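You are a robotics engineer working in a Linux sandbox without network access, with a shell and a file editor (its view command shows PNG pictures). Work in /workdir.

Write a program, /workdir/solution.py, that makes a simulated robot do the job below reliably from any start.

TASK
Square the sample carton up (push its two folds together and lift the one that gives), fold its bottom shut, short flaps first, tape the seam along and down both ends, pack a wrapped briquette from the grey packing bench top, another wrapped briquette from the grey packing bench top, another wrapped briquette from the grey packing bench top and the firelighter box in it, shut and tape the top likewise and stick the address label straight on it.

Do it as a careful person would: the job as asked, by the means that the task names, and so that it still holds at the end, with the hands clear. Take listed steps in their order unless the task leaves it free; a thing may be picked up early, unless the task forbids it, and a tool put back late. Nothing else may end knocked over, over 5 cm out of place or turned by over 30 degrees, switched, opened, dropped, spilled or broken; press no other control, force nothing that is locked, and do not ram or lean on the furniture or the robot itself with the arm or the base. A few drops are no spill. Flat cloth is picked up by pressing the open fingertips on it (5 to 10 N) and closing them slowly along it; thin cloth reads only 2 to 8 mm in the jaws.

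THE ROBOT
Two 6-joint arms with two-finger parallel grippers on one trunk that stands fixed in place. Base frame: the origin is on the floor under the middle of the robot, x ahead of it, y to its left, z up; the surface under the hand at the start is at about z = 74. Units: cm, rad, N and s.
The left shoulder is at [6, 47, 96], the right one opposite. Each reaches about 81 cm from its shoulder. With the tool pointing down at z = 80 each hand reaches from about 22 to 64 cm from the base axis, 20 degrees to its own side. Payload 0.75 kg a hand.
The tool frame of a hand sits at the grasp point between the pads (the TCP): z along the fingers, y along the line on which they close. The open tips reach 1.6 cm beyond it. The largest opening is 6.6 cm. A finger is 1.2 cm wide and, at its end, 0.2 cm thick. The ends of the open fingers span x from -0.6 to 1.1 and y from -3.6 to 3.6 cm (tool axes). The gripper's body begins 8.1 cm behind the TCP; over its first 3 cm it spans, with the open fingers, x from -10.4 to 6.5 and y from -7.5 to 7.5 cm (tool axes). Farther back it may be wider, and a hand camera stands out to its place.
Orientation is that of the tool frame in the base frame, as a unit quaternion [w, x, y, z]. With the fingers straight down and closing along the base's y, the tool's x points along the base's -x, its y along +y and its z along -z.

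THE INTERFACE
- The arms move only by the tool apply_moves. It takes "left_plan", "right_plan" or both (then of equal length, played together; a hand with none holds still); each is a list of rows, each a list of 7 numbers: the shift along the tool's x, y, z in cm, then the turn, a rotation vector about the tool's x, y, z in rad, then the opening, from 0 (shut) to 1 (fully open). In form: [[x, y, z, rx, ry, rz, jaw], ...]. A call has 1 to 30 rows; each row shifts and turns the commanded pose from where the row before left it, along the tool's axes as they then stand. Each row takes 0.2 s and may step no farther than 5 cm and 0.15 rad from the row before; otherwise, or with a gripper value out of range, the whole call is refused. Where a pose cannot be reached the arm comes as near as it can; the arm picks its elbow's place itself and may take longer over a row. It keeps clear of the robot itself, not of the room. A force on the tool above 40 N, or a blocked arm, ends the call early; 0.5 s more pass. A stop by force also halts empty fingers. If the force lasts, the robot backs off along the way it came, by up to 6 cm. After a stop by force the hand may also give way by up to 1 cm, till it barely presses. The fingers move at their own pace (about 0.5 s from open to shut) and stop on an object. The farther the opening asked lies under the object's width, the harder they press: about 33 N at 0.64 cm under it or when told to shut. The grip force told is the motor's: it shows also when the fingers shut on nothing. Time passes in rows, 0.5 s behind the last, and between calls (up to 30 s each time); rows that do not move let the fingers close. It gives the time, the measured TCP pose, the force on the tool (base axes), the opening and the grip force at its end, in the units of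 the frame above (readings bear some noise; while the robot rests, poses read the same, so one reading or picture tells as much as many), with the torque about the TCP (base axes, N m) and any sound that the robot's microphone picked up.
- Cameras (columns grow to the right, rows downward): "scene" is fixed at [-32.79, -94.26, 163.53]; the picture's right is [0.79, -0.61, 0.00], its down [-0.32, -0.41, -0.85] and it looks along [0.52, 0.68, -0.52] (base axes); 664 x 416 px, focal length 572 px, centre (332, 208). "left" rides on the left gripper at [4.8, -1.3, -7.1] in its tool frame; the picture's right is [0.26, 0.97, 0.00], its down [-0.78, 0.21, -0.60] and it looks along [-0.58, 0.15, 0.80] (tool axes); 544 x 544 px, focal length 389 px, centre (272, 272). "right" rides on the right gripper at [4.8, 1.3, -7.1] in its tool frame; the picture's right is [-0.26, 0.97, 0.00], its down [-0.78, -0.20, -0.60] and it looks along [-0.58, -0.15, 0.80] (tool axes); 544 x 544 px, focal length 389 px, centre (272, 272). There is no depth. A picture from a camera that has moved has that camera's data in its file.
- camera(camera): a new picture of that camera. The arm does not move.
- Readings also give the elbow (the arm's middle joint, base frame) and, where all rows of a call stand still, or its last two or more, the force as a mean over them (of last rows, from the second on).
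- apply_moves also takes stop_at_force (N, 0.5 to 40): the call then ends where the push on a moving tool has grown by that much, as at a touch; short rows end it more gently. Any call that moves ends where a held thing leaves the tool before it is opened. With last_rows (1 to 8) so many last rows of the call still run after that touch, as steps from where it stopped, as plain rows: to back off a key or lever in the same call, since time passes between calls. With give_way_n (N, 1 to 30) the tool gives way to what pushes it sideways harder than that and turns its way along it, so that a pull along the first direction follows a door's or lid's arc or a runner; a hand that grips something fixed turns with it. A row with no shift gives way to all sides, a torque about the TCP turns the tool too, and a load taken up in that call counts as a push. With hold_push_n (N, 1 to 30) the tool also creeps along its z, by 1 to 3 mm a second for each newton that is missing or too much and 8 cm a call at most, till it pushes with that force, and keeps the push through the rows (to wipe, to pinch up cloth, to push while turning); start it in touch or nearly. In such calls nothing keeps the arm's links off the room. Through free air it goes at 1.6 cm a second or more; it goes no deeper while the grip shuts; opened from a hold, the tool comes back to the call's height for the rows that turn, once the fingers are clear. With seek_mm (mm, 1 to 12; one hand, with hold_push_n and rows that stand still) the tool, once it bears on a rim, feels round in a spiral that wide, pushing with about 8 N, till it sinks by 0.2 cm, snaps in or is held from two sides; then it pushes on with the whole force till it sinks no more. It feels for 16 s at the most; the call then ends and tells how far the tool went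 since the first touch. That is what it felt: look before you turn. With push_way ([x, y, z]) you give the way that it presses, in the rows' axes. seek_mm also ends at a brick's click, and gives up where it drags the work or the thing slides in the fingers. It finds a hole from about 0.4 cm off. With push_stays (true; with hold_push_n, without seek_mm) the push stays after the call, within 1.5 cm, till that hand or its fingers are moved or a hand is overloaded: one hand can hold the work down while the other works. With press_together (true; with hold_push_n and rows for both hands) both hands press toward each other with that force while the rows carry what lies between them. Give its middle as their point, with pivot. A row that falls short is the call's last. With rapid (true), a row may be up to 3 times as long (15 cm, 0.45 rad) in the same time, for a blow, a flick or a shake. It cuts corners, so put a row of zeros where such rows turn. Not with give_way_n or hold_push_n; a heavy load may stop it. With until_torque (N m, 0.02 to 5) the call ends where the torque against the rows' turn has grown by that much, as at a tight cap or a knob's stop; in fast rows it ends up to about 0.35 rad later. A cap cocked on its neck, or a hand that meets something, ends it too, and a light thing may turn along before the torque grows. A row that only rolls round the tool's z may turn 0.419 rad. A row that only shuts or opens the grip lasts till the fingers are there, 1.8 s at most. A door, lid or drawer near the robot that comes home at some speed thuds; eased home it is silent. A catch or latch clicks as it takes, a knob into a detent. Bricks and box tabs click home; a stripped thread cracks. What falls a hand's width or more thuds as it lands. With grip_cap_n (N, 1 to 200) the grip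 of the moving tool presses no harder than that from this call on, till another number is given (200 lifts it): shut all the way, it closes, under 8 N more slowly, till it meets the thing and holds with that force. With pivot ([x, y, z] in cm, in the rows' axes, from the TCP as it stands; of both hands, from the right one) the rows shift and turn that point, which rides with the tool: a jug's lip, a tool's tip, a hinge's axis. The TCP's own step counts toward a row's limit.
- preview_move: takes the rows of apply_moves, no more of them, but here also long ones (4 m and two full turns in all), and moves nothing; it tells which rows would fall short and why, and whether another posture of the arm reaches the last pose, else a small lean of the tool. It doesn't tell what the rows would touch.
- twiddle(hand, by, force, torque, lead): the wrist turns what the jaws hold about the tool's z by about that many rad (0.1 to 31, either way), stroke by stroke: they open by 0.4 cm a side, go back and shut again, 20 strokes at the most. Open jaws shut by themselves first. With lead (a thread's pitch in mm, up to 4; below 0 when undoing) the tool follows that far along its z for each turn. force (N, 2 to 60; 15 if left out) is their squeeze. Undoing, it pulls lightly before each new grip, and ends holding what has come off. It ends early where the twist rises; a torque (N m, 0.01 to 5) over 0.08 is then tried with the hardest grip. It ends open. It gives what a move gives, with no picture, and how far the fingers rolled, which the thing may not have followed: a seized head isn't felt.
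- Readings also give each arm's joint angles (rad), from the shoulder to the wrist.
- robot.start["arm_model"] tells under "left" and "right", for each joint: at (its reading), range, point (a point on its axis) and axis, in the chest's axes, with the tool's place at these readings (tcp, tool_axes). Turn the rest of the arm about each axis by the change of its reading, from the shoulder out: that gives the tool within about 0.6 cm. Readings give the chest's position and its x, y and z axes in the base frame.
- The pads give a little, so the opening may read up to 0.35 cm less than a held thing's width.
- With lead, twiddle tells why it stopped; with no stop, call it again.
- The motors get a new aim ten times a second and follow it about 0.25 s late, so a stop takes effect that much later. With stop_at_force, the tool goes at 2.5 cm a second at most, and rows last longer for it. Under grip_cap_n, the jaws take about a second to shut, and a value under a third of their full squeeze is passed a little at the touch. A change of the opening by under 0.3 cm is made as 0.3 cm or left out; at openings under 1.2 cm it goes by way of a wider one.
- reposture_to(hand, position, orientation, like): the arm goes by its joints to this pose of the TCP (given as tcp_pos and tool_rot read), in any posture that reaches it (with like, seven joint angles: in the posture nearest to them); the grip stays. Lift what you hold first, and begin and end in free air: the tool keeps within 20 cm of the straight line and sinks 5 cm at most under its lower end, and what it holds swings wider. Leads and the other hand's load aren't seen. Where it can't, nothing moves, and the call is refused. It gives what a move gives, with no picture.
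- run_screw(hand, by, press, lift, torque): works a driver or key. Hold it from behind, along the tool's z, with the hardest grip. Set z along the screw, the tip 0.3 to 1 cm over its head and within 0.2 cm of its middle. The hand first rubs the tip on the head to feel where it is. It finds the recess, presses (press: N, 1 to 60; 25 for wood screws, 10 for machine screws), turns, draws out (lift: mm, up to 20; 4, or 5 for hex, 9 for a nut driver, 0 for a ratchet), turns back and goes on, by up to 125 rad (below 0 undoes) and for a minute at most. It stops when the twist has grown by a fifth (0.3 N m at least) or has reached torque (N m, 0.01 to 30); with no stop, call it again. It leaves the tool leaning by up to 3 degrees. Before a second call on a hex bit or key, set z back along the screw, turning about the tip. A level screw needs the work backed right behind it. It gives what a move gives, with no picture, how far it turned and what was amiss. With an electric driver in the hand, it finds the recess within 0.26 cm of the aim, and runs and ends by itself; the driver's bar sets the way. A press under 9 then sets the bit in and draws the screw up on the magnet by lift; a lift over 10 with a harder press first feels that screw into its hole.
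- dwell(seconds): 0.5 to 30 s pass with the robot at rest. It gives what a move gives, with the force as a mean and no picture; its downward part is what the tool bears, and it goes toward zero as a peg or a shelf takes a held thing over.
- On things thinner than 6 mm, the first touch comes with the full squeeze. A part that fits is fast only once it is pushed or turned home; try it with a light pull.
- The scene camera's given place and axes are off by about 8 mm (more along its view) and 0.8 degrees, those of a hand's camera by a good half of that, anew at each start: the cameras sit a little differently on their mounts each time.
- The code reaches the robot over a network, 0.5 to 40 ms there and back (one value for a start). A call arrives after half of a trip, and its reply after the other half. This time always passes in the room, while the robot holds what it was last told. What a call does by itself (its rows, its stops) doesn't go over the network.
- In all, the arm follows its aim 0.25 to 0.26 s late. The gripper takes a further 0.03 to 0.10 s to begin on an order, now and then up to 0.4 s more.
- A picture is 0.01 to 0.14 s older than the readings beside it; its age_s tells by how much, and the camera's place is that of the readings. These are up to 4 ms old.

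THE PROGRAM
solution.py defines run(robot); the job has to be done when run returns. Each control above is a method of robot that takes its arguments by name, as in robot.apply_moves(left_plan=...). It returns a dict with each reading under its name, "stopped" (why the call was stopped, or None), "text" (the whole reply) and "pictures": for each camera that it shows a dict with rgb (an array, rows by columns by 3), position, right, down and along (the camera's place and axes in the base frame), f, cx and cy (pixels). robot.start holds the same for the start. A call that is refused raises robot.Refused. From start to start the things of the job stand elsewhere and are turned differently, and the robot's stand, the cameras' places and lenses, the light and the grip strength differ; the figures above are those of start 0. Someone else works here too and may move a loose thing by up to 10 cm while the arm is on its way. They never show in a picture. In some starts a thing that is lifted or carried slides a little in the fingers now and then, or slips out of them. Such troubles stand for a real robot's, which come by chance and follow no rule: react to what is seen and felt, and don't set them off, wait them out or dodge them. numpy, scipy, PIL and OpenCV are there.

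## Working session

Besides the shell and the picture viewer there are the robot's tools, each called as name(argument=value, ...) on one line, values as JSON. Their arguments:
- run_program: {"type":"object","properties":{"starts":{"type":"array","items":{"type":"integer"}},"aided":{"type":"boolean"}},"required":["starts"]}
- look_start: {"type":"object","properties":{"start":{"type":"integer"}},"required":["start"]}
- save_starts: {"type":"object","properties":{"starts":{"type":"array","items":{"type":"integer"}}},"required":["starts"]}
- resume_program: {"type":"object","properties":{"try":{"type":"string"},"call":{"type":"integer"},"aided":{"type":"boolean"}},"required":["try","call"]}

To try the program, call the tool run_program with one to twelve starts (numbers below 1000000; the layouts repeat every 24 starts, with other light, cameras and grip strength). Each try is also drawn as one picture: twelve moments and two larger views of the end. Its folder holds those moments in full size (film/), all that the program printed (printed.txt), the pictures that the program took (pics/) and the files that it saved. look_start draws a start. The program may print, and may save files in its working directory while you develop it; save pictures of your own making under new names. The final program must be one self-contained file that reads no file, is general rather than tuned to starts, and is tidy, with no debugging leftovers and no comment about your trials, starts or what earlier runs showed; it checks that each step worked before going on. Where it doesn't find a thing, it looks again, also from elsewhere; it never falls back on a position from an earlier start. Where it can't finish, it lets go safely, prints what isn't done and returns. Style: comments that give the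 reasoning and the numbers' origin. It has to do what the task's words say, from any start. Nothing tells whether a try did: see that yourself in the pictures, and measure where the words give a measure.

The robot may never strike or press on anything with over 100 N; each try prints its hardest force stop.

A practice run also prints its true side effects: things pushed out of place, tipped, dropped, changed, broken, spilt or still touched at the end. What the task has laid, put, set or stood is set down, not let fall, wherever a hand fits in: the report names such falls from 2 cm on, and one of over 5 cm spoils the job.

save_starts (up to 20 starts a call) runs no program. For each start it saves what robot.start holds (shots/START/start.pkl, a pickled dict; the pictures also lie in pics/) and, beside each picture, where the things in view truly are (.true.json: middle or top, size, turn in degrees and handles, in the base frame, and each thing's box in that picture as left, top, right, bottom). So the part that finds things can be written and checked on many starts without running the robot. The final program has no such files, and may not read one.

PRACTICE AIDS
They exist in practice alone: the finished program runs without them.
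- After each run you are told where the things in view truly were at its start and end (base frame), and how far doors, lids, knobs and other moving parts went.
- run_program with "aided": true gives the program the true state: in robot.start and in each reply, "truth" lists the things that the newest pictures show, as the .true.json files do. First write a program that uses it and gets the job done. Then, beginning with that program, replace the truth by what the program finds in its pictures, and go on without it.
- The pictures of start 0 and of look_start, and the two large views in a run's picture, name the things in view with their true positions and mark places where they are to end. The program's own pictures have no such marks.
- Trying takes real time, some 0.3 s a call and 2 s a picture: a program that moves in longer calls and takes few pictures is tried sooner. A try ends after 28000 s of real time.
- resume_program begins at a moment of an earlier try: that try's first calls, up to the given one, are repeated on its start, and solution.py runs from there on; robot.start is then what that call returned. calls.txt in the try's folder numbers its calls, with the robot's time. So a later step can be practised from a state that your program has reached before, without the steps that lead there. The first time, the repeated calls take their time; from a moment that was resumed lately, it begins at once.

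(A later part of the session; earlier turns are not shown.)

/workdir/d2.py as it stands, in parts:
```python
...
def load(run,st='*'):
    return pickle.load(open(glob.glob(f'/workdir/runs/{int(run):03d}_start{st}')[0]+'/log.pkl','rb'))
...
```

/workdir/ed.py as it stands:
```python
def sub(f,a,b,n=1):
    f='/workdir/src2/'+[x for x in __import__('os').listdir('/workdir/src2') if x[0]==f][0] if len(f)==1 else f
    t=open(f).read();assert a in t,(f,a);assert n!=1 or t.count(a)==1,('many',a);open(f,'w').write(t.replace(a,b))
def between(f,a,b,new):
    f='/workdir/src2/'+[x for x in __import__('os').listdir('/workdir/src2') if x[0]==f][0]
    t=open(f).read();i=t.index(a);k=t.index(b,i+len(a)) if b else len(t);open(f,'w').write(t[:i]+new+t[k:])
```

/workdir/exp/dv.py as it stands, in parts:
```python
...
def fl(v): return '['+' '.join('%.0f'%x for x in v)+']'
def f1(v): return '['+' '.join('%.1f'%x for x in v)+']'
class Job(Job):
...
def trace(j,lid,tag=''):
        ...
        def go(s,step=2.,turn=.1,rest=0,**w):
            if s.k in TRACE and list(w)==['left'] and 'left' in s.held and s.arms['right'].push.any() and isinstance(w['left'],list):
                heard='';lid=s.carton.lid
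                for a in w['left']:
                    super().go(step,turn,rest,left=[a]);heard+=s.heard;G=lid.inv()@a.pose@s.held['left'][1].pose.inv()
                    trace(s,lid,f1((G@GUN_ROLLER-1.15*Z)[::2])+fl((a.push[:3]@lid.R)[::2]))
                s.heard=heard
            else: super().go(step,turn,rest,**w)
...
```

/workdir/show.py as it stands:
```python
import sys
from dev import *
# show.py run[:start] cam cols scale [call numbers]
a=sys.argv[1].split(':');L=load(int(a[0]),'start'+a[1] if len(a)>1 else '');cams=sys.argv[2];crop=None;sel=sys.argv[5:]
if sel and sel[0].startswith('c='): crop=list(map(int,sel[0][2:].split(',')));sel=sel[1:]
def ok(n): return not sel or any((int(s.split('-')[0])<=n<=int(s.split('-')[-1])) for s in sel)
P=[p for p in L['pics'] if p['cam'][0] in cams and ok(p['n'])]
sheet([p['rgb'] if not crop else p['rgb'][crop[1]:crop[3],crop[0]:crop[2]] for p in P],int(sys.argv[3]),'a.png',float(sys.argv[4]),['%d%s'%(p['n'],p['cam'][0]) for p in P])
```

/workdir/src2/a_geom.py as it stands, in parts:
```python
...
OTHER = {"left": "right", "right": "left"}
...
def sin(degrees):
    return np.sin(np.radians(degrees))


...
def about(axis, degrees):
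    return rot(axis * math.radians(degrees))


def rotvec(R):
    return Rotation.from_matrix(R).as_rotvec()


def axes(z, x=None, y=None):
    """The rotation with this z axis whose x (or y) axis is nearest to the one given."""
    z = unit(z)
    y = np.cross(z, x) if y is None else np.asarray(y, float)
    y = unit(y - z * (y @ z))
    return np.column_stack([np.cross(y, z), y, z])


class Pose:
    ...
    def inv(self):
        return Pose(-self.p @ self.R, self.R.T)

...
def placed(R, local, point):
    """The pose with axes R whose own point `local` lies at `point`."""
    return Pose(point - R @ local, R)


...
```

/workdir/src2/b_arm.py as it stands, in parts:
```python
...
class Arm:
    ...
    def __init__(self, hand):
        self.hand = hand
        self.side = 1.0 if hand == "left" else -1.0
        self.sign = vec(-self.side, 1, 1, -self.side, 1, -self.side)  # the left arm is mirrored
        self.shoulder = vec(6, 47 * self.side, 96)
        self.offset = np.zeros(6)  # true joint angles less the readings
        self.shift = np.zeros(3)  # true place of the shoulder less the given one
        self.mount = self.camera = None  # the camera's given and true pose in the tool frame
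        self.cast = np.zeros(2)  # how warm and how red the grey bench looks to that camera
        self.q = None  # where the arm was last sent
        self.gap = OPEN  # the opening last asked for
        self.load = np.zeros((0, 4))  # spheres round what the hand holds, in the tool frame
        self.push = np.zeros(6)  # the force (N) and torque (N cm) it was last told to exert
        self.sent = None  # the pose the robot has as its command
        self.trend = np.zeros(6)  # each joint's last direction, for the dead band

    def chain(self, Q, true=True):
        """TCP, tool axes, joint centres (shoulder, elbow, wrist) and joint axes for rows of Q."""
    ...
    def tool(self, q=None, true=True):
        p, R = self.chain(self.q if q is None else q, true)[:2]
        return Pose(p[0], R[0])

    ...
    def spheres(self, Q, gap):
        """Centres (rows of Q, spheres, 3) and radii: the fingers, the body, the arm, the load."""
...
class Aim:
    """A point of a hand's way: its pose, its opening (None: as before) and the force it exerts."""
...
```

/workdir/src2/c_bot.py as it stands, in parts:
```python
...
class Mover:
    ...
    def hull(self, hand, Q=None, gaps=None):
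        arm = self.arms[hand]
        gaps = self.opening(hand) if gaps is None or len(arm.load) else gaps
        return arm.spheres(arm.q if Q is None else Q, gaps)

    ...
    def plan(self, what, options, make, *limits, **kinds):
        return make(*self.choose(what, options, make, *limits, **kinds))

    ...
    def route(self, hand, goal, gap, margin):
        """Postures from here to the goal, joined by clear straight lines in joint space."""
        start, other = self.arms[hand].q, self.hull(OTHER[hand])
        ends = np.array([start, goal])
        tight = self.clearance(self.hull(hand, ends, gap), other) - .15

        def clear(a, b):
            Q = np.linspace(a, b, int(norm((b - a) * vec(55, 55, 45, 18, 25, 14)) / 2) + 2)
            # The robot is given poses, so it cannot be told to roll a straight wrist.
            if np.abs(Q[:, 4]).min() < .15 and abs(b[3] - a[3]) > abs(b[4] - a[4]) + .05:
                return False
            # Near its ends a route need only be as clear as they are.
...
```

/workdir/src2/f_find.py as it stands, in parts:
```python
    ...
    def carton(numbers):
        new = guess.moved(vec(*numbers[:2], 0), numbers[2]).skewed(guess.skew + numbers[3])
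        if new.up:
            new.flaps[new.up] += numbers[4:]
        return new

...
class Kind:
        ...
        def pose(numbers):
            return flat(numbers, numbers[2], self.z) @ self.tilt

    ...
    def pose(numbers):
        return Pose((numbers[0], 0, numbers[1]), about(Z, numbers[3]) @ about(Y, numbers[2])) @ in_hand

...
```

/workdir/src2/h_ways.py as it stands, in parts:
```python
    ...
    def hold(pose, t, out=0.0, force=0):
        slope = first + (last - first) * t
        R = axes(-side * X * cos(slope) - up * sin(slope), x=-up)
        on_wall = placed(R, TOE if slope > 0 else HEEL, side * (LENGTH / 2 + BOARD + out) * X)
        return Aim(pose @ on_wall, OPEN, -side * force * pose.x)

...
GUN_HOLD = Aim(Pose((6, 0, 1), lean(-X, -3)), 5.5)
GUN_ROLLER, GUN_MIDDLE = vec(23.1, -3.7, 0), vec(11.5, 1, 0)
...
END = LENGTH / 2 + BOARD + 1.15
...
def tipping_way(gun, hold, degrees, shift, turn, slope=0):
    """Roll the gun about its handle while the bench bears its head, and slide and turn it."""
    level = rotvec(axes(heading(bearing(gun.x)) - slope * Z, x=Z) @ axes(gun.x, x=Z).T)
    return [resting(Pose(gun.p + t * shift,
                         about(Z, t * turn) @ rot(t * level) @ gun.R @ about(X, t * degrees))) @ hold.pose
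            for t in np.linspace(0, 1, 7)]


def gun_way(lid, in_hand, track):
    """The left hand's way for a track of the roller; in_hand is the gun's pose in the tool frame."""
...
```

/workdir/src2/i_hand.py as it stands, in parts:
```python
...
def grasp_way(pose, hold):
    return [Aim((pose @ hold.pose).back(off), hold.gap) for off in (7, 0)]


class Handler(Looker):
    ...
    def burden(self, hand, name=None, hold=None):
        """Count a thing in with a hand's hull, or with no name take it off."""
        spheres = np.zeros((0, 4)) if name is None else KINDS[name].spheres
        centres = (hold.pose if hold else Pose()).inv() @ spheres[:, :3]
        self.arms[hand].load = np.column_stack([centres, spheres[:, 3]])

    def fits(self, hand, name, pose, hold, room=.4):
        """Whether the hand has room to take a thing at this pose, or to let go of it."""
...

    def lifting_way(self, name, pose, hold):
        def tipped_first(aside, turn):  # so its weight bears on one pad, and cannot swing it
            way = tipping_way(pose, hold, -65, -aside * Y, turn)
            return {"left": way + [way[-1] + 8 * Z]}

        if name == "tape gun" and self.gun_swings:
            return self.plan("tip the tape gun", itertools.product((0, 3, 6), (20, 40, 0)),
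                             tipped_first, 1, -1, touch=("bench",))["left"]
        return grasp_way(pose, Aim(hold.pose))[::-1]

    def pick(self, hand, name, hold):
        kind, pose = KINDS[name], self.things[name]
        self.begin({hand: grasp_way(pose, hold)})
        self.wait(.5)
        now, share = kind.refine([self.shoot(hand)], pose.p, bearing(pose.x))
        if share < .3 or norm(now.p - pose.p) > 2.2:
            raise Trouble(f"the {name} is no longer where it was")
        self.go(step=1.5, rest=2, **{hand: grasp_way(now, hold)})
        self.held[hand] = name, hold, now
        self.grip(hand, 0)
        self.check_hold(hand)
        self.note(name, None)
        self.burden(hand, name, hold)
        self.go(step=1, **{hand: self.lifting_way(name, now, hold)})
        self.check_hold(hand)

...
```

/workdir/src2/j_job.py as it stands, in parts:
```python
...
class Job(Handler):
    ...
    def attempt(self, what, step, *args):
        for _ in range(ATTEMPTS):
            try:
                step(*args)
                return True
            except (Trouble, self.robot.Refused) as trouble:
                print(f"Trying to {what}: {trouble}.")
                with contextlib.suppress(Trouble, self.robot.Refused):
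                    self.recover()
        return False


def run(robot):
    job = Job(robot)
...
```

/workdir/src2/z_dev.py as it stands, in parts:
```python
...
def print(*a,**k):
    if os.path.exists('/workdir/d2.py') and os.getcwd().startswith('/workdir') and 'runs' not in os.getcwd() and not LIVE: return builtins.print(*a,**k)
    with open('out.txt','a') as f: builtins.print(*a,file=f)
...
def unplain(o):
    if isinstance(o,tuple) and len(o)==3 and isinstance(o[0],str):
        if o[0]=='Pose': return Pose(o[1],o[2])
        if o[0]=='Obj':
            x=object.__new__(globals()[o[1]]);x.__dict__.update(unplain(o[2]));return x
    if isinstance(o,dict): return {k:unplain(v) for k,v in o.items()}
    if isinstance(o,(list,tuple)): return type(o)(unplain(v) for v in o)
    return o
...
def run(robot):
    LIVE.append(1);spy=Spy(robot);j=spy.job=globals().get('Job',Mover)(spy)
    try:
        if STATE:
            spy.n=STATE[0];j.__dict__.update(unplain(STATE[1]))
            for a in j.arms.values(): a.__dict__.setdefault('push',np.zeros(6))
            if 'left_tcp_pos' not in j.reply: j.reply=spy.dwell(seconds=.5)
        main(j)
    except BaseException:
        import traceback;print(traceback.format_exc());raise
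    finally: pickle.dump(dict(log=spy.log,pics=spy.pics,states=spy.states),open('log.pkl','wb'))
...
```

```bash
cd /workdir && cat > tmp/e1.py <<'EOF'
from ed import *
between('i','    def lifting_way(','    def pick(','''    def lifting_way(self, name, pose, hold):
        def tipped_first(degrees, aside, turn):  # so its weight bears on one pad, and cannot swing it
            way = tipping_way(pose, hold, degrees, aside * Y, turn)
            return {"left": way + [way[-1] + 10 * Z]}

        if name == "tape gun" and self.gun_swings:
            return self.plan("tip the tape gun", itertools.product((65, -65), (0, 4, -4, 8), (0, 25, -25)),
                             tipped_first, 1, -1, touch=("bench",))["left"]
        return grasp_way(pose, Aim(hold.pose))[::-1]

''')
sub('i','''        self.arms[hand].load = np.column_stack([centres, spheres[:, 3]])
''','''        self.arms[hand].load = np.column_stack([centres, spheres[:, 3]])
        self.arms[hand].steepest = 40 if name == "tape gun" and self.gun_swings else 90
''')
sub('b','''        self.push = np.zeros(6)  # the force (N)''','''        self.steepest = 90  # how far down (degrees) the fingers may point as they carry that
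        self.push = np.zeros(6)  # the force (N)''')
sub('c','''                return False
            # Near its ends''','''                return False
            if -arm.chain(Q)[1][:, 2, 2].min() > sin(arm.steepest) + .001:
                return False
            # Near its ends''')
sub('c','''        start, other = self.arms[hand].q, self.hull(OTHER[hand])
        ends =''','''        arm, other = self.arms[hand], self.hull(OTHER[hand])
        start = arm.q
        ends =''')
sub('z',"a.__dict__.setdefault('push',np.zeros(6))","a.__dict__.setdefault('steepest',90)")
EOF
PYTHONPATH=. python3 tmp/e1.py && ./m 88:101 240
```

```text
(no output)
```

resume_program(try="088_start101", call=240, aided=true)

```text
start 101: the program ran to its end; ended at 1126 s after 260 calls; force stops 0; side effects: none; picture: runs/089_start101/film.png
truly, at the start (base frame, cm): wrapped briquette middle [40.6, -33.5, 75.9], turned -116.0 degrees; sample carton inside top [26.9, 27.9, 81.8], turned -77.0 degrees; wrapped briquette middle [30.6, -17.7, 75.9], turned -5.0 degrees; wrapped briquette middle [26.8, -2.2, 75.9], turned 12.0 degrees; firelighter box middle [43.0, -22.2, 75.5], turned 2.0 degrees; address label middle [45.1, -7.6, 81.5], turned -107.0 degrees; label feeder middle [47.6, -8.3, 77.7], turned -107.0 degrees; sample carton back wall middle [34.5, 14.2, 75.1], turned to 178.0 degrees (shut 90.0, open 0.0); sample carton back top flap middle [43.1, 16.1, 75.1], turned to 0.0 degrees (shut 90.0, open 0.0); sample carton left wall middle [30.4, 32.3, 74.8], turned to 2.0 degrees (shut 90.0, open 0.0); sample carton front top flap middle [39.9, 30.8, 74.2], turned to 0.0 degrees (shut 90.0, open 0.0); sample carton right wall middle [35.2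, 10.8, 74.4], turned to 2.0 degrees (shut 90.0, open 0.0); sample carton left top flap middle [38.7, 34.1, 74.8], turned to 0.0 degrees (shut 90.0, open 0.0); sample carton back bottom flap middle [25.8, 12.3, 75.1], turned to 0.0 degrees (shut 90.0, open 0.0); sample carton right top flap middle [43.5, 12.6, 74.4], turned to -0.0 degrees (shut 90.0, open 0.0); sample carton front bottom flap middle [22.5, 26.9, 74.2], turned to 0.0 degrees (shut 90.0, open 0.0)
truly, at the end (base frame, cm): sample carton middle [28.6, 23.5, 86.6], turned -115.0 degrees; wrapped briquette middle [26.3, -8.4, 75.9], turned 151.0 degrees; sample carton inside top [35.5, 20.2, 91.1], turned -115.0 degrees; wrapped briquette middle [30.6, -17.7, 75.9], turned -5.0 degrees; firelighter box middle [43.0, -22.2, 75.5], turned 2.0 degrees; address label middle [45.1, -7.6, 81.5], turned -107.0 degrees; wrapped briquette middle [40.6, -33.5, 75.9], turned -116.0 degrees; sample carton left bottom flap middle [38.6, 26.7, 90.9], turned to 96.1 degrees (shut 90.0, open 0.0); sample carton front bottom flap middle [32.0, 21.8, 91.7], turned to 90.2 degrees (shut 90.0, open 0.0); sample carton left wall middle [40.3, 30.1, 86.6], turned to 88.6 degrees (shut 90.0, open 0.0); sample carton back bottom flap middle [38.9, 18.2, 91.7], turned to 90.6 degrees (shut 90.0, open 0.0); sample carton right bottom flap middle [32.3, 13.3, 90.8], turned to 97.3 degrees (shut 90.0, open 0.0); sample carton left top flap middle [40.3, 30.1, 78.2], turned to -0.0 degrees (shut 90.0, open 0.0); sample carton back wall middle [42.3, 16.6, 86.6], turned to 91.4 degrees (shut 90.0, open 0.0); sample carton front top flap middle [28.6, 23.5, 77.8], turned to 0.5 degrees (shut 90.0, open 0.0); sample carton right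 wall middle [30.7, 9.9, 86.6], turned to 88.6 degrees (shut 90.0, open 0.0)
truly, parts that move: sample carton back wall turns from 90 (shut) to 0 (open) degrees: 178 at the start, 91.4 to 178 on the way, 91.4 at the end; sample carton back top flap turns from 90 (shut) to 0 (open) degrees: 0 at the start, 0 to 2.1 on the way, 2.1 at the end; sample carton left wall turns from 90 (shut) to 0 (open) degrees: 2 at the start, 2 to 88.6 on the way, 88.6 at the end; sample carton front top flap turns from 90 (shut) to 0 (open) degrees: 0 at the start, 0 to 0.7 on the way, 0.5 at the end; sample carton right wall turns from 90 (shut) to 0 (open) degrees: 2 at the start, 2 to 88.6 on the way, 88.6 at the end; sample carton left top flap turns from 90 (shut) to 0 (open) degrees: 0 at the start, 0 to 0 on the way, -0 at the end; sample carton back bottom flap turns from 90 (shut) to 0 (open) degrees: 0 at the start, 0 to 90.6 on the way, 90.6 at the end; sample carton right top flap turns from 90 (shut) to 0 (open) degrees: -0 at the start, -0 to -0 on the way, -0 at the end
```

```bash
cd /workdir && cut -c1-130 runs/089_start101/out.txt | sed "s/{'hardest.*//" | head -120
```

```text
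== 5 tack the bottom shut @240 t=527.5
#241 r [ 30.2  -0.7 104.8] d [ 0.1 -0.1  0.1] r0.1 F [-1. -3. -1.] g 6.58  
  #243 carton [36.5 19.8 60.3] 89 [54 84 55 87] sh 0.87 err [0.4 -0.5 0.0 -0.8] true 89 [53 96 53 97]
#244 l [ 42.4  32.2 116.9] d [ 0.  -0.2 -0.7] r1.4 F [-2.  1. -3.] g 2.17  
#245 l [ 42.4  32.2 116.9] d [ 0.  -0.2 -0.9] r1.3 F [-1. -0. -6.] g 2.17  
#246 r [ 30.3   2.8 109.7] d [ 0.2 -0.  -0.3] r0.2 F [3. 3. 1.] g 6.58  
  !! #248  < wrapped tack take_gun>
Trying to tack the bottom shut: the tape gun has turned in the fingers.
#249 reposture left [ 0.    0.01  0.    0.01 -0.    0.    0.  ]
#250 reposture right [ 0.    0.01  0.    0.01 -0.   -0.    0.  ]
   tip the tape gun [65, 0, 0] 1.9  l/11:
#251 l [46.6 53.  96.6] d [-0.1 -0.3 -0.4] r0.9 F [-3.  1. -4.] g 2.17  
#252 l [42.3 50.3 89.8] d [-0.1 -0.2 -0.2] r1.1 F [-3.  1. -4.] g 2.17  
#253 l [41.9 51.1 77.9] d [-0.1  0.2  0.1] r0.4 F [1. 1. 1.] g 2.17  
#254 l [41.9 51.1 77.9] d [-0.1  0.1  0.1] r0.2 F [ 4.  0. -1.] g 3.57  
#255 l [41.6 51.  84.9] d [-0.   0.1  0. ] r0.2 F [-1.  1. -3.] g 3.57  
#256 r [ 30.2  -0.7 104.8] d [ 0.1 -0.1  0.3] r0.2 F [-2. -3. -1.] g 6.58  
#259 l [ 40.   39.1 105.2] d [-0.   0.1 -0. ] r0.3 F [-3.  0. -1.] g 6.58  
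  #261 carton [36.5 19.8 60.5] 88 [51 86 53 87] sh 0.89 err [0.3 -0.5 0.0 -0.6] true 89 [53 96 53 97]
#262 l [33.  49.5 99.8] d [-0.   0.1 -0. ] r0.4 F [3. 1. 1.] g 6.58  
  #264 tape gun [36.9 49.0 24.7] err [0.4 -0.5 -0.3]
   grasp the tape gun [0] 3.8  l/4:
#265 l [42.  51.4 84.9] d [-0.1  0.1 -0. ] r0.3 F [ 0. -1.  1.] g 5.46  
#268 l [42.3 51.5 77.9] d [0. 0. 0.] r0.5 F [ 0. -0.  1.] g 5.46  
#269 l [42.3 51.5 77.9] d [-0.   0.1 -0.1] r0.5 F [0. 0. 4.] g 2.17  
   tip the tape gun [65, 0, 0] 1.9  l/11:
#270 l [42.7 50.7 89.8] d [-0.1  0.  -0.5] r1.8 F [ 4. -0. -7.] g 2.17  
   grasp the tape gun [0] 3.7  l/4:
#271 l [ 52.6  38.7 114. ] d [ 0.  -0.1 -0.8] r1.2 F [ 4. -1. -4.] g 2.17  
#272 l [ 42.4  32.2 116.9] d [ 0.2  0.2 -0.7] r1.5 F [-0. -0. -2.] g 2.17  
#273 l [ 42.4  32.2 116.9] d [ 0.2  0.2 -0.6] r0.7 F [-2.  0. -4.] g 2.17  
#274 r [ 30.3   2.8 109.7] d [ 0.1 -0.  -0.4] r0.5 F [ 3.  4. -0.] g 6.58  
   in hand [0.5 0.5 0.0] [-0.0 0.5 1.6]
   hold the flaps [48] 2.5  r/9:
#277 r [ 32.2  12.2 102.6] d [-0.1 -0.1  0.3] r0.1 F [-2. -5. -0.] g 6.58  
#278 r [32.2 12.2 93.6] d [-0.1 -0.  -0.2] r0.1 F [ 0.  1. 19.] g 4.58  
#279 l [ 37.   23.1 110.6] d [ 0.2 -0.  -0. ] r0.6 F [ 0. -0. -2.] g 2.17  
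#280 l [ 37.   23.1 110.6] d [ 0.1  0.1 -0.4] r0.6 F [-0. -1.  5.] g 2.17  {'heard': 'rip'}
#281 l [ 46.1  39.3 108.9] d [0.1 0.4 0.1] r1.7 F [-4.  0. -4.] g 2.17  {'heard': 'rip, rip'}
#282 l [49.5 45.2 97.9] d [-0.   0.2 -0.4] r0.6 F [ 6.  5. -6.] g 2.17  {'heard': 'rip'}
#283 l [49.6 45.3 96.8] d [-0.1 -0.  -0.2] r0.5 F [ 2.  4. -1.] g 2.17  {'heard': 'rip'}
#284 l [49.6 45.3 95.2] d [-0.1 -0.  -0.2] r0.4 F [ 1.  5. -1.] g 2.17  {'heard': 'rip'}
#285 l [ 47.5  41.7 100.6] d [ 0.1  0.1 -0.2] r0.6 F [ 4.  3. -8.] g 2.24  
#286 l [ 47.1  41.  101.3] d [ 0.1  0.1 -0.1] r0.5 F [ 4.  4. -7.] g 2.24  
#287 l [ 46.8  40.4 101.8] d [ 0.1  0.1 -0.1] r0.4 F [ 4.  3. -6.] g 2.27  
#288 l [ 46.4  39.7 102.3] d [ 0.1  0.1 -0.2] r0.6 F [ 5.  4. -6.] g 2.27  
#289 l [ 46.   39.  102.8] d [ 0.1  0.2 -0.2] r0.7 F [ 5.  3. -6.] g 2.27  {'heard': 'snap'}
#290 l [ 50.2  46.5 116.7] d [ 0.1  0.1 -0.4] r0.4 F [ 0.  1. -7.] g 2.27  
#291 l [ 50.2  46.5 116.7] d [ 0.2  0.1 -0.4] r0.4 F [ 0.  0. -7.] g 2.27  
#292 r [32.2 12.2 99.6] d [-0.1 -0.1 -0.5] r0.6 F [ 1.  1. -2.] g 4.58  
#293 r [ 30.2  -0.7 104.8] d [-0.   0.  -0.3] r0.2 F [3. 5. 0.] g 6.61  
  #295 carton [36.4 19.8 60.6] 88 [90 86 90 87] sh 0.84 err [0.3 -0.5 0.0 -0.6] true 89 [91 96 91 97]
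== 6 tape the bottom @295 t=651.3
  #298 carton [36.4 19.8 60.6] 89 [90 86 90 87] sh 0.84 err [0.3 -0.5 0.0 -0.6] true 89 [91 96 91 97]
#301 reposture left [-0.02  0.01  0.    0.01 -0.06 -0.01  0.03]
   in hand [0.5 1.0 -0.4] [-0.0 1.5 3.3]
   hold the carton [-4, 45, 57, 0] 2.1  r/10:
#313 l [ 30.1  10.7 111.1] d [ 0.3  0.1 -0.1] r1.6 F [ 0. -0.  7.] g 2.17  {'heard': 'rip'}
#314 l [ 39.8  27.9 111.1] d [-0.1  0.1 -0.1] r0.7 F [ 1. -2.  2.] g 2.17  {'heard': 'rip, rip, rip, rip, rip'}
#315 l [ 48.6  43.5 105.5] d [ 0.1  0.1 -0.1] r1.2 F [-3. -1. -3.] g 2.17  {'heard': 'rip'}
#316 l [49.8 45.6 98.2] d [-0.   0.  -0.5] r1.1 F [ 6.  7. -7.] g 2.2  {'heard': 'rip'}
#318 l [49.8 45.6 95.8] d [-0.1 -0.  -0.1] r0.4 F [ 3.  6. -2.] g 2.2  {'heard': 'rip'}
#319 l [ 47.7  41.9 101.3] d [ 0.1 -0.1 -0.3] r0.7 F [ 4.  3. -8.] g 2.27  {'heard': 'rip'}
#323 l [ 46.2  39.2 103.5] d [ 0.1 -0.  -0.3] r0.8 F [ 5.  3. -6.] g 2.27  {'heard': 'snap'}
   tip the tape gun [65, 0, 0] 1.9  l/11:
  #334 tape gun [36.6 48.8 24.6] 
  #340 carton [36.2 19.7 62.0] 88 [90 86 90 87] sh 0.84 err [0.3 -0.5 0.0 -0.3] true 89 [90 96 91 97]
  !! #352  < wrapped tape>
Trying to tape the bottom: the tape is not all along the seam and down both ends.
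#353 reposture left [ 0.    0.02  0.    0.01 -0.   -0.    0.  ]
#354 reposture right [ 0.    0.02  0.    0.01 -0.   -0.    0.  ]
  #360 carton [36.2 19.7 62.0] 88 [90 86 90 87] sh 0.86 err [0.3 -0.5 0.0 -0.3] true 89 [90 96 91 97]
  #363 tape gun [36.5 48.8 24.6] err [0.4 -0.5 -0.4]
   grasp the tape gun [0] 3.7  l/4:
   tip the tape gun [65, 0, 0] 1.9  l/11:
   grasp the tape gun [0] 3.7  l/4:
   in hand [0.7 0.4 0.1] [-0.0 0.1 1.5]
   hold the carton [-4, 45, 57, 0] 2.1  r/10:
#384 l [ 30.   10.4 111.2] d [ 0.4  0.1 -0.1] r1.7 F [-0. -1.  5.] g 2.17  {'heard': 'rip'}
#385 l [ 39.3  27.8 111.2] d [ 0.1  0.1 -0.1] r1.1 F [ 1. -2.  2.] g 2.17  {'heard': 'rip, rip, rip, rip, rip'}
#386 l [ 47.7  43.7 105.5] d [0.2 0.2 0.1] r1.5 F [-2. -1. -4.] g 2.17  {'heard': 'rip'}
#387 l [48.9 45.9 98.2] d [-0.1 -0.  -0.3] r1.0 F [ 3.  5. -6.] g 2.2  {'heard': 'rip'}
#388 l [48.9 45.8 97.1] d [-0.  -0.  -0.1] r0.6 F [ 3.  6. -1.] g 2.2  {'heard': 'rip'}
#390 l [ 46.9  42.1 101.3] d [-0.  -0.  -0.1] r0.3 F [ 5.  4. -6.] g 2.24  {'heard': 'rip'}
#394 l [ 45.4  39.3 103.5] d [-0.   0.1 -0. ] r0.5 F [ 5.  4. -6.] g 2.27  {'heard': 'snap'}
   tip the tape gun [65, 0, 0] 1.9  l/11:
  #405 tape gun [36.5 49.0 24.4] 
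  #411 carton [36.0 19.6 63.0] 88 [90 86 90 87] sh 0.84 err [0.3 -0.4 0.0 -0.3] true 89 [90 96 91 97]
  !! #423  < wrapped tape>
Trying to tape the bottom: the tape is not all along the seam and down both ends.
#424 reposture left [ 0.    0.02  0.    0.01 -0.   -0.    0.  ]
#425 reposture right [ 0.    0.02  0.    0.01 -0.   -0.    0.  ]
  #431 carton [36.0 19.7 63.0] 88 [90 86 90 87] sh 0.86 err [0.3 -0.4 0.0 -0.3] true 89 [90 96 91 97]
  #434 tape gun [36.5 49.0 24.4] err [0.4 -0.5 -0.6]
   grasp the tape gun [0] 3.7  l/4:
   tip the tape gun [65, 0, 0] 1.9  l/11:
   grasp the tape gun [0] 3.7  l/4:
   in hand [0.7 0.5 0.2] [-0.0 0.0 1.7]
   hold the carton [-4, 45, 57, 0] 1.7  r/10:
#455 l [ 29.9  10.2 111.2] d [ 0.2  0.  -0.1] r1.6 F [ 1. -1.  6.] g 2.17  {'heard': 'rip'}
#456 l [ 38.9  27.8 111.2] d [ 0.   0.1 -0.2] r1.1 F [ 1. -2.  2.] g 2.17  {'heard': 'rip, rip, rip, rip, rip'}
#457 l [ 47.1  43.9 105.6] d [ 0.2  0.2 -0.1] r1.4 F [-2. -2. -4.] g 2.17  {'heard': 'rip'}
#458 l [48.2 46.  98.2] d [-0.1  0.1 -0.2] r1.3 F [ 4.  5. -4.] g 2.2  {'heard': 'rip'}
#459 l [48.2 46.1 97.1] d [-0.1 -0.1 -0.2] r0.3 F [ 3.  5. -1.] g 2.2  {'heard': 'rip'}
#461 l [ 46.3  42.3 101.4] d [-0.  -0.2 -0.2] r0.3 F [ 4.  4. -7.] g 2.27  {'heard': 'rip'}
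#465 l [ 44.8  39.5 103.6] d [ 0.1 -0.1 -0.2] r0.6 F [ 4.  4. -6.] g 2.27  {'heard': 'snap'}
   tip the tape gun [65, 0, 0] 1.9  l/11:
  #476 tape gun [36.7 48.9 24.5] 
  #482 carton [35.7 19.6 64.2] 88 [90 86 90 87] sh 0.85 err [0.3 -0.5 0.0 -0.3] true 89 [90 96 91 97]
  !! #494  < wrapped tape>
Trying to tape the bottom: the tape is not all along the seam and down both ends.
#495 reposture left [ 0.    0.02  0.    0.01 -0.   -0.    0.  ]
#496 reposture right [ 0.    0.02  0.    0.01 -0.   -0.    0.  ]
GAVE UP
#497 reposture left [ 0.    0.02  0.    0.01 -0.   -0.    0.  ]
#498 reposture right [ 0.    0.02  0.    0.01 -0.   -0.    0.  ]
END 500 1125.6
```

```bash
cd /workdir && ./py show.py 89:101 lr 3 .8 335-352
```

```text
(no output)
```

View /workdir/tmp/a.png

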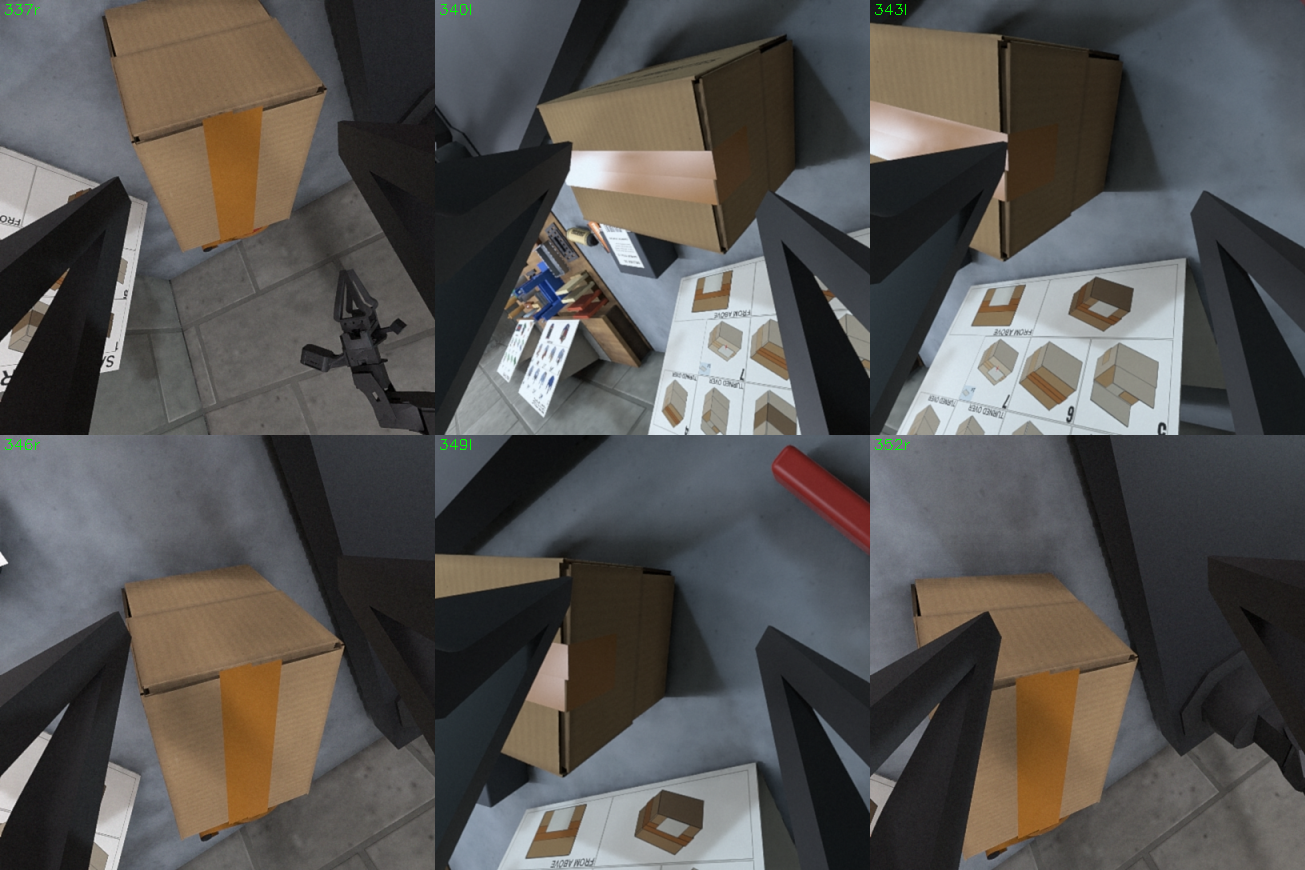

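```bash
cd /workdir && cat lg.py; ./py lg.py 89:101 309-314 lr | cut -c1-170;  ./py lg.py 89:101 382-384 l | cut -c1-170; cat > tmp/nw.py <<'EOF'
exec(open('/workdir/d2.py').read())
for d in sorted(sum([glob.glob(f'runs/{int(a):03d}_*') for a in sys.argv[1:]],[])):
    try: L=pickle.load(open(d+'/log.pkl','rb'))
    except Exception: continue
    o=d[5:]
    for n,name,r in L['log']:
        S=unplain(L['states'][n]);A=S['arms']['left']
        if name=='apply_moves' and 'left' in S['held'] and S['held']['left'][0]=='tape gun':
            lid=S['carton'].lid
            if A.push[:3]@lid.x>5:
                m=A.tool(np.delete(r['left_joint angles'],2));o+=f"  | F{fl(np.array(r['left_ft_force'])@lid.R)} lag{f1((A.tool().p-m.p)@lid.R)} rot{np.degrees(rotvec(A.tool().R@m.R.T))@lid.y:.1f} T{np.array(r['left_wrist_torque'])@lid.y:.2f} g{r['left_finger_gap']} {r['left_gripper_force']}"
    print(o)
EOF
./py tmp/nw.py 81 89
```

```text
exec(open('/workdir/d2.py').read())
a=sys.argv[1].split(':');L=load(a[0],a[1] if len(a)>1 else '*');lo,hi=map(int,sys.argv[2].split('-'));hs=sys.argv[3] if len(sys.argv)>3 else 'lr'
for n,name,r in L['log']:
    if lo<=n<=hi:
        S=unplain(L['states'][n]);F=S['carton'].lid if len(sys.argv)<5 else Pose();o=f'#{n} {name[:3]}'
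        for h in HANDS:
            if h[0] in hs:
                A=S['arms'][h];m=A.tool(np.delete(r[h+'_joint angles'],2));c=A.tool()
                o+=f" | {h[0]} {f1(F.inv()@(c@BALL))} d{f1((m@BALL-c@BALL)@F.R)} P{fl(A.push[:3]@F.R)} F{fl(np.array(r[h+'_ft_force'])@F.R)} g{r[h+'_finger_gap']:.1f}"
        print(o,r.get('heard',''),(r['stopped'] or '')[:80])
#309 app | l [-21.0 -0.1 21.5] d[-0.0 -0.0 0.1] P[0 0 4] F[4 1 -4] g2.2 | r [-4.0 -6.2 0.5] d[0.0 -0.0 -0.1] P[0 0 -19] F[3 0 22] g0.0  
#310 app | l [-25.5 -0.1 7.3] d[-0.0 0.0 -0.5] P[0 0 4] F[-4 -2 -7] g2.2 | r [-4.0 -6.2 0.5] d[0.1 -0.1 0.0] P[0 0 -19] F[1 0 21] g0.0  
#311 app | l [-25.5 -0.1 7.3] d[0.4 -0.2 -0.6] P[6 -0 4] F[-7 -2 -6] g2.2 | r [-4.0 -6.2 0.5] d[0.1 -0.1 0.0] P[0 0 -19] F[1 0 22] g0.0  
#312 app | l [-15.8 -0.1 19.2] d[0.1 -0.1 -0.1] P[1 0 4] F[-4 -4 -6] g2.2 | r [-4.0 -6.2 0.5] d[0.0 -0.1 -0.0] P[0 0 -19] F[2 -0 22] g0.0  
#313 app | l [-11.1 -0.1 18.9] d[0.3 -0.2 -0.1] P[1 -0 -4] F[-0 -0 7] g2.2 | r [-4.0 -6.2 0.5] d[0.0 -0.1 -0.0] P[0 0 -19] F[1 0 22] g0.0 rip 
#314 app | l [8.6 -0.1 18.9] d[0.0 0.2 -0.1] P[1 -0 -4] F[-1 -2 2] g2.2 | r [-4.0 -6.2 0.5] d[0.0 -0.1 -0.0] P[0 0 -19] F[1 -0 22] g0.0 rip, rip, rip, rip, rip 
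#382 app | l [-25.5 -0.0 7.3] d[0.3 -0.1 -0.5] P[6 -0 4] F[-6 -1 -6] g2.2  
#383 app | l [-16.3 -0.0 19.2] d[0.2 -0.3 -0.1] P[1 0 4] F[-4 -2 -5] g2.2  
#384 app | l [-11.2 -0.0 19.0] d[0.3 -0.3 -0.1] P[1 -0 -4] F[-1 -0 5] g2.2 rip 
081_start100  | F[-7 -1 -5] lag[-0.2 0.2 0.5] rot0.7 T0.60 g2.16 32.7  | F[-7 -1 -8] lag[-0.4 0.1 0.3] rot0.5 T0.66 g2.16 32.8
081_start101
081_start103  | F[-9 -1 -7] lag[-0.2 -0.1 0.6] rot0.2 T0.67 g2.17 28.7  | F[-8 -1 -7] lag[-0.3 -0.1 0.4] rot0.3 T0.66 g2.17 28.7
081_start104  | F[-7 -1 -4] lag[-0.3 0.2 0.6] rot0.4 T0.65 g2.17 32.9
081_start105
081_start108
081_start110  | F[-7 -1 -6] lag[-0.0 -0.0 0.7] rot0.8 T0.64 g2.17 27.1  | F[-7 -1 -6] lag[-0.1 0.1 0.7] rot0.1 T0.71 g2.18 26.8
081_start116  | F[-8 -2 -7] lag[-0.3 0.3 0.7] rot1.3 T0.54 g2.18 25.1  | F[-5 0 -6] lag[-0.4 0.1 0.5] rot0.9 T0.58 g2.18 24.4
081_start117  | F[-8 -1 -7] lag[-0.4 0.2 0.4] rot1.4 T0.54 g2.16 32.9
081_start96  | F[-8 -1 -6] lag[-0.1 0.2 0.4] rot0.1 T0.72 g2.18 32.9  | F[-6 -1 -7] lag[-0.2 -0.2 0.5] rot0.5 T0.66 g2.18 32.7
081_start97  | F[-7 -1 -6] lag[-0.3 0.1 0.6] rot0.7 T0.63 g2.16 33.1  | F[-7 -0 -7] lag[-0.4 -0.3 0.4] rot0.8 T0.62 g2.16 33.1
081_start99  | F[-6 -2 -6] lag[-0.2 0.2 0.6] rot1.0 T0.52 g2.17 31.2  | F[-5 -2 -6] lag[-0.5 0.4 0.6] rot0.9 T0.56 g2.17 33.3
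089_start101  | F[-7 -2 -6] lag[-0.4 0.2 0.6] rot1.1 T0.54 g2.17 25.7  | F[-6 -1 -6] lag[-0.3 0.1 0.5] rot1.0 T0.61 g2.2 25.9  | F[-5 -1 -7] lag[-0.2 0.3 0.5] rot0.8 T0.57 g2.17 26.4
```

```bash
cd /workdir && cat > tmp/nw.py <<'EOF'
exec(open('/workdir/d2.py').read())
for d in sorted(sum([glob.glob(f'runs/{int(a):03d}_*') for a in sys.argv[1:]],[])):
    try: L=pickle.load(open(d+'/log.pkl','rb'))
    except Exception: continue
    o=d[5:];G=L['log']
    for i,(n,name,r) in enumerate(G):
        S=unplain(L['states'][n]);A=S['arms']['left']
        if name=='apply_moves' and 'left' in S['held'] and S['held']['left'][0]=='tape gun':
            lid=S['carton'].lid
            if A.push[:3]@lid.x>5:
                m=A.tool(np.delete(r['left_joint angles'],2));o+=f"  | lag{(A.tool().p-m.p)@lid.x:.1f} T{np.array(r['left_wrist_torque'])@lid.y:.2f} "+' '.join(str(str(G[i+k][2].get('heard','')).count('rip'))+'/%.2f'%G[i+k][2]['left_finger_gap'] for k in range(4) if i+k<len(G))
    print(o)
EOF
./py tmp/nw.py 78 81 89
```

```text
078_start72
078_start74  | lag0.1 T0.73 0/2.18 1/2.18 1/2.18 5/2.18  | lag-0.1 T0.70 1/2.18 1/2.18 1/2.18 5/2.18
078_start78  | lag-0.3 T0.63 0/2.16 1/2.16 1/2.16 5/2.16  | lag-0.3 T0.60 1/2.16 1/2.16 1/2.16 5/2.16
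078_start79  | lag-0.3 T0.60 0/2.16 1/2.16 1/2.16 5/2.16  | lag-0.4 T0.68 1/2.18 1/2.16 1/2.16 5/2.16  | lag-0.2 T0.70 0/2.18 1/2.16 1/2.16 5/2.16
078_start81  | lag-0.1 T0.63 0/2.17 1/2.17 1/2.17 5/2.17  | lag-0.3 T0.62 1/2.17 1/2.17 1/2.17 5/2.17  | lag-0.3 T0.70 1/2.17 2/2.17 1/2.17 5/2.17  | lag-0.3 T0.73 1/2.17 2/2.17 1/2.17 5/2.17
078_start84
078_start86  | lag-0.1 T0.71 0/2.16 1/2.16 1/2.16 5/2.16
078_start87  | lag-0.2 T0.55 0/2.16 2/2.16 1/2.16 5/2.16  | lag-0.2 T0.70 1/2.16 2/2.16 1/2.16 5/2.16  | lag-0.2 T0.69 1/2.16 1/2.16 1/2.16 5/2.16
078_start89  | lag-0.3 T0.59 0/2.17 1/2.17 1/2.17 5/2.17  | lag-0.0 T0.65 1/2.18 1/2.17 1/2.17 5/2.17
078_start90  | lag-0.2 T0.56 0/2.17 1/2.17 1/2.17 5/2.17  | lag-0.4 T0.62 1/2.17 0/2.17 1/2.17 1/2.17  | lag-0.5 T0.67 0/2.17 1/2.17 1/2.17 5/2.17
078_start93  | lag-0.5 T0.49 0/2.16 1/2.16 1/2.16 5/2.16  | lag-0.6 T0.52 0/2.16 2/2.16 1/2.16 5/2.16  | lag-0.4 T0.57 1/2.16 1/2.16 1/2.16 5/2.16  | lag-0.4 T0.57 1/2.16 1/2.16 1/2.16 5/2.16
078_start94  | lag-0.5 T0.66 0/2.17 1/2.17 1/2.17 5/2.17  | lag-0.4 T0.65 1/2.17 1/2.17 1/2.17 5/2.17
081_start100  | lag-0.2 T0.60 0/2.16 2/2.16 1/2.16 5/2.16  | lag-0.4 T0.66 1/2.16 1/2.16 1/2.16 5/2.16
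081_start101
081_start103  | lag-0.2 T0.67 0/2.17 1/2.17 1/2.17 5/2.17  | lag-0.3 T0.66 0/2.17 2/2.17 1/2.17 5/2.17
081_start104  | lag-0.3 T0.65 0/2.17 1/2.17 1/2.17 5/2.17
081_start105
081_start108
081_start110  | lag-0.0 T0.64 0/2.17 1/2.17 1/2.17 5/2.17  | lag-0.1 T0.71 1/2.18 1/2.17 1/2.17 5/2.17
081_start116  | lag-0.3 T0.54 0/2.18 1/2.18 1/2.18 5/2.18  | lag-0.4 T0.58 1/2.18 1/2.18 1/2.18 5/2.18
081_start117  | lag-0.4 T0.54 1/2.16 1/2.16 1/2.16 5/2.16
081_start96  | lag-0.1 T0.72 0/2.18 1/2.18 1/2.18 5/2.18  | lag-0.2 T0.66 2/2.18 2/2.18 1/2.18 5/2.18
081_start97  | lag-0.3 T0.63 0/2.16 1/2.16 1/2.16 5/2.16  | lag-0.4 T0.62 0/2.16 1/2.16 1/2.16 5/2.16
081_start99  | lag-0.2 T0.52 0/2.17 2/2.17 1/2.17 5/2.17  | lag-0.5 T0.56 1/2.17 1/2.17 1/2.17 5/2.17
089_start101  | lag-0.4 T0.54 0/2.17 0/2.17 1/2.17 5/2.17  | lag-0.3 T0.61 0/2.20 0/2.17 1/2.17 5/2.17  | lag-0.2 T0.57 0/2.17 0/2.17 1/2.17 5/2.17
```

```bash
cd /workdir && cat > exp/o.py <<'EOF'
def main(j):
    s=j.robot;s.verbose=True;lid=j.carton.lid;A=j.arms['left']
    G=placed(about(lid.y,-35)@axes(lid.y,x=-Z),GUN_ROLLER,lid@(-END,0,-6.1+1.15))
    in_hand=GUN_HOLD.pose.inv()
    for _ in range(3):
        a=gun_way(lid,in_hand,[(-END,-6.1,-35,0,0)])[0];in_hand=A.tool().inv()@a.pose@in_hand
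    for f in (5.5,7.5,9.5):
        for t in ((-END,-6.1,-35,0,0),(-END,-6.1,-35,f,0),(-END,-4,-35,f,1),(-END,-1.6,-35,f,1),(-12.6,-1.6,-35,0,1)):
            j.go(step=.7,rest=2,left=gun_way(lid,in_hand,[t]));h=j.heard;trace(j,lid,str(t));print('   T',np.array(j.reply['left_wrist_torque'])@lid.y)
        j.go(step=.7,left=gun_way(lid,in_hand,[(-12.6,-6.1,-35,0,1)]))
EOF
./m 89:101 310
```

```text
(no output)
```

resume_program(try="089_start101", call=310, aided=true)

```text
start 101: the program ran to its end; ended at 721 s after 33 calls; force stops 0; side effects: order carton back bottom is still touched; order gun is still touched; picture: runs/090_start101/film.png
truly, at the start (base frame, cm): wrapped briquette middle [40.6, -33.5, 75.9], turned -116.0 degrees; sample carton inside top [26.9, 27.9, 81.8], turned -77.0 degrees; wrapped briquette middle [30.6, -17.7, 75.9], turned -5.0 degrees; wrapped briquette middle [26.8, -2.2, 75.9], turned 12.0 degrees; firelighter box middle [43.0, -22.2, 75.5], turned 2.0 degrees; address label middle [45.1, -7.6, 81.5], turned -107.0 degrees; label feeder middle [47.6, -8.3, 77.7], turned -107.0 degrees; sample carton back wall middle [34.5, 14.2, 75.1], turned to 178.0 degrees (shut 90.0, open 0.0); sample carton back top flap middle [43.1, 16.1, 75.1], turned to 0.0 degrees (shut 90.0, open 0.0); sample carton left wall middle [30.4, 32.3, 74.8], turned to 2.0 degrees (shut 90.0, open 0.0); sample carton front top flap middle [39.9, 30.8, 74.2], turned to 0.0 degrees (shut 90.0, open 0.0); sample carton right wall middle [35.2, 10.8, 74.4], turned to 2.0 degrees (shut 90.0, open 0.0); sample carton left top flap middle [38.7, 34.1, 74.8], turned to 0.0 degrees (shut 90.0, open 0.0); sample carton back bottom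 flap middle [25.8, 12.3, 75.1], turned to 0.0 degrees (shut 90.0, open 0.0); sample carton right top flap middle [43.5, 12.6, 74.4], turned to -0.0 degrees (shut 90.0, open 0.0); sample carton front bottom flap middle [22.5, 26.9, 74.2], turned to 0.0 degrees (shut 90.0, open 0.0)
truly, at the end (base frame, cm): wrapped briquette middle [26.3, -8.4, 75.9], turned 151.0 degrees; sample carton inside top [36.2, 20.4, 91.1], turned -119.0 degrees; wrapped briquette middle [30.6, -17.7, 75.9], turned -5.0 degrees; firelighter box middle [43.0, -22.2, 75.5], turned 2.0 degrees; address label middle [45.1, -7.6, 81.5], turned -107.0 degrees; wrapped briquette middle [40.6, -33.5, 75.9], turned -116.0 degrees; sample carton back bottom flap middle [39.4, 18.2, 91.7], turned to 90.6 degrees (shut 90.0, open 0.0); red tape gun middle [24.0, -1.7, 95.3], turned 61.0 degrees; sample carton back wall middle [42.8, 16.4, 86.6], turned to 91.4 degrees (shut 90.0, open 0.0); sample carton front bottom flap middle [32.8, 22.3, 91.7], turned to 90.5 degrees (shut 90.0, open 0.0); sample carton back top flap middle [42.7, 16.4, 77.8], turned to 1.3 degrees (shut 90.0, open 0.0); sample carton right top flap middle [30.7, 10.5, 78.1], turned to -0.0 degrees (shut 90.0, open 0.0); label feeder middle [47.6, -8.3, 77.7], turned -107.0 degrees; carton leaflet middle [68.0, 14.1, 87.3], turned -87.0 degrees
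truly, parts that move: sample carton back wall turns from 90 (shut) to 0 (open) degrees: 178 at the start, 91.4 to 178 on the way, 91.4 at the end; sample carton back top flap turns from 90 (shut) to 0 (open) degrees: 0 at the start, 0 to 1.4 on the way, 1.3 at the end; sample carton left wall turns from 90 (shut) to 0 (open) degrees: 2 at the start, 2 to 88.6 on the way, 88.6 at the end; sample carton front top flap turns from 90 (shut) to 0 (open) degrees: 0 at the start, 0 to 0 on the way, 0 at the end; sample carton right wall turns from 90 (shut) to 0 (open) degrees: 2 at the start, 2 to 88.6 on the way, 88.6 at the end; sample carton left top flap turns from 90 (shut) to 0 (open) degrees: 0 at the start, 0 to 0 on the way, -0 at the end; sample carton back bottom flap turns from 90 (shut) to 0 (open) degrees: 0 at the start, 0 to 90.6 on the way, 90.6 at the end; sample carton right top flap turns from 90 (shut) to 0 (open) degrees: -0 at the start, -0 to -0 on the way, -0 at the end
```

```bash
cd /workdir && cut -c1-170 runs/090_start101/out.txt | sed "s/{'hardest.*//" | grep -v "^#... l" | head -120
```

```text
#312 (-12.450000000000001, -6.1, -35, 0, 0) roller [-12.9 0.3 -6.4] tilt -33 inh [0.2 1.3 0.7] C [0.3 0.5 -0.0 0.7][90 96 91 nan] F [-4 -3 -6] g2.17 
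   T 0.11009298252269557
#314 (-12.450000000000001, -6.1, -35, 5.5, 0) roller [-12.2 0.3 -6.1] tilt -35 inh [0.4 1.7 -1.1] C [0.3 0.5 -0.0 0.7][90 96 91 nan] F [-7 -1 -6] g2.17 
   T 0.5214515283298199
#316 (-12.450000000000001, -4, -35, 5.5, 1) roller [-12.3 0.3 -4.3] tilt -33 inh [0.5 1.7 -2.7] C [0.3 0.5 -0.0 0.7][90 96 91 nan] F [-5 -1 -7] g2.20 
   T 0.5697191979349545
#318 (-12.450000000000001, -1.6, -35, 5.5, 1) roller [-12.2 0.1 -1.8] tilt -34 inh [0.4 1.3 -2.5] C [0.3 0.5 -0.0 0.7][90 96 91 nan] F [-4 -0 -8] g2.20 
   T 0.5484996622876339
#320 (-12.6, -1.6, -35, 0, 1) roller [-12.9 0.3 -2.0] tilt -33 inh [0.3 1.6 -0.5] C [0.3 0.5 -0.0 0.7][90 96 91 nan] F [1 1 -5] g2.17 
   T 0.03484198259415151
#323 (-12.450000000000001, -6.1, -35, 0, 0) roller [-13.2 0.2 -6.4] tilt -31 inh [0.3 1.4 -0.9] C [0.3 0.5 -0.0 0.7][90 96 91 nan] F [-2 -1 -4] g2.17 
   T 0.06162855298171314
#325 (-12.450000000000001, -6.1, -35, 7.5, 0) roller [-12.3 0.2 -6.3] tilt -33 inh [0.5 1.6 -4.2] C [0.3 0.5 -0.0 0.7][90 96 91 nan] F [-4 -0 -3] g2.24 
   T 0.6293176969564189
#327 (-12.450000000000001, -4, -35, 7.5, 1) roller [-12.2 0.1 -4.9] tilt -32 inh [0.6 1.3 -6.2] C [0.3 0.5 -0.0 0.6][90 96 91 nan] F [-4 -1 -8] g2.27 
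   T 0.6454285213695987
#329 (-12.450000000000001, -1.6, -35, 7.5, 1) roller [-12.3 0.0 -2.5] tilt -32 inh [0.6 1.3 -6.4] C [0.3 0.5 -0.0 0.6][90 96 91 nan] F [-4 0 -8] g2.31 
   T 0.6340328883188643
#331 (-12.6, -1.6, -35, 0, 1) roller [-13.0 0.0 -2.1] tilt -32 inh [0.2 0.9 -1.2] C [0.3 0.5 -0.0 0.6][90 96 91 nan] F [1 1 -6] g2.17 
   T 0.06745715129220661
#334 (-12.450000000000001, -6.1, -35, 0, 0) roller [-13.3 0.1 -6.7] tilt -31 inh [0.3 1.0 -1.6] C [0.3 0.5 -0.0 0.6][90 96 91 nan] F [-1 0 -4] g2.17 
   T 0.04911951298293043
#336 (-12.450000000000001, -6.1, -35, 9.5, 0) roller [-12.2 -0.0 -6.9] tilt -30 inh [0.7 1.5 -7.9] C [0.3 0.5 -0.0 0.6][90 96 91 nan] F [-4 2 -1] g2.34 
   T 0.7088255647413081
#338 (-12.450000000000001, -4, -35, 9.5, 1) roller [-12.3 -0.1 -5.7] tilt -29 inh [0.7 1.0 -10.3] C [0.3 0.5 -0.0 0.6][90 96 91 nan] F [-6 -0 -8] g2.38 rip
   T 0.7653454064888804
#340 (-12.450000000000001, -1.6, -35, 9.5, 1) roller [-12.2 0.1 -3.1] tilt -29 inh [0.8 1.6 -10.3] C [0.3 0.5 -0.0 0.6][90 96 91 nan] F [-6 -1 -8] g2.42 rip
   T 0.7423573804515636
#342 (-12.6, -1.6, -35, 0, 1) roller [-12.9 0.2 -2.4] tilt -32 inh [0.3 1.2 -1.2] C [0.3 0.5 -0.0 0.6][90 96 91 nan] F [0 1 -4] g2.17 
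   T 0.0669988277861064
```

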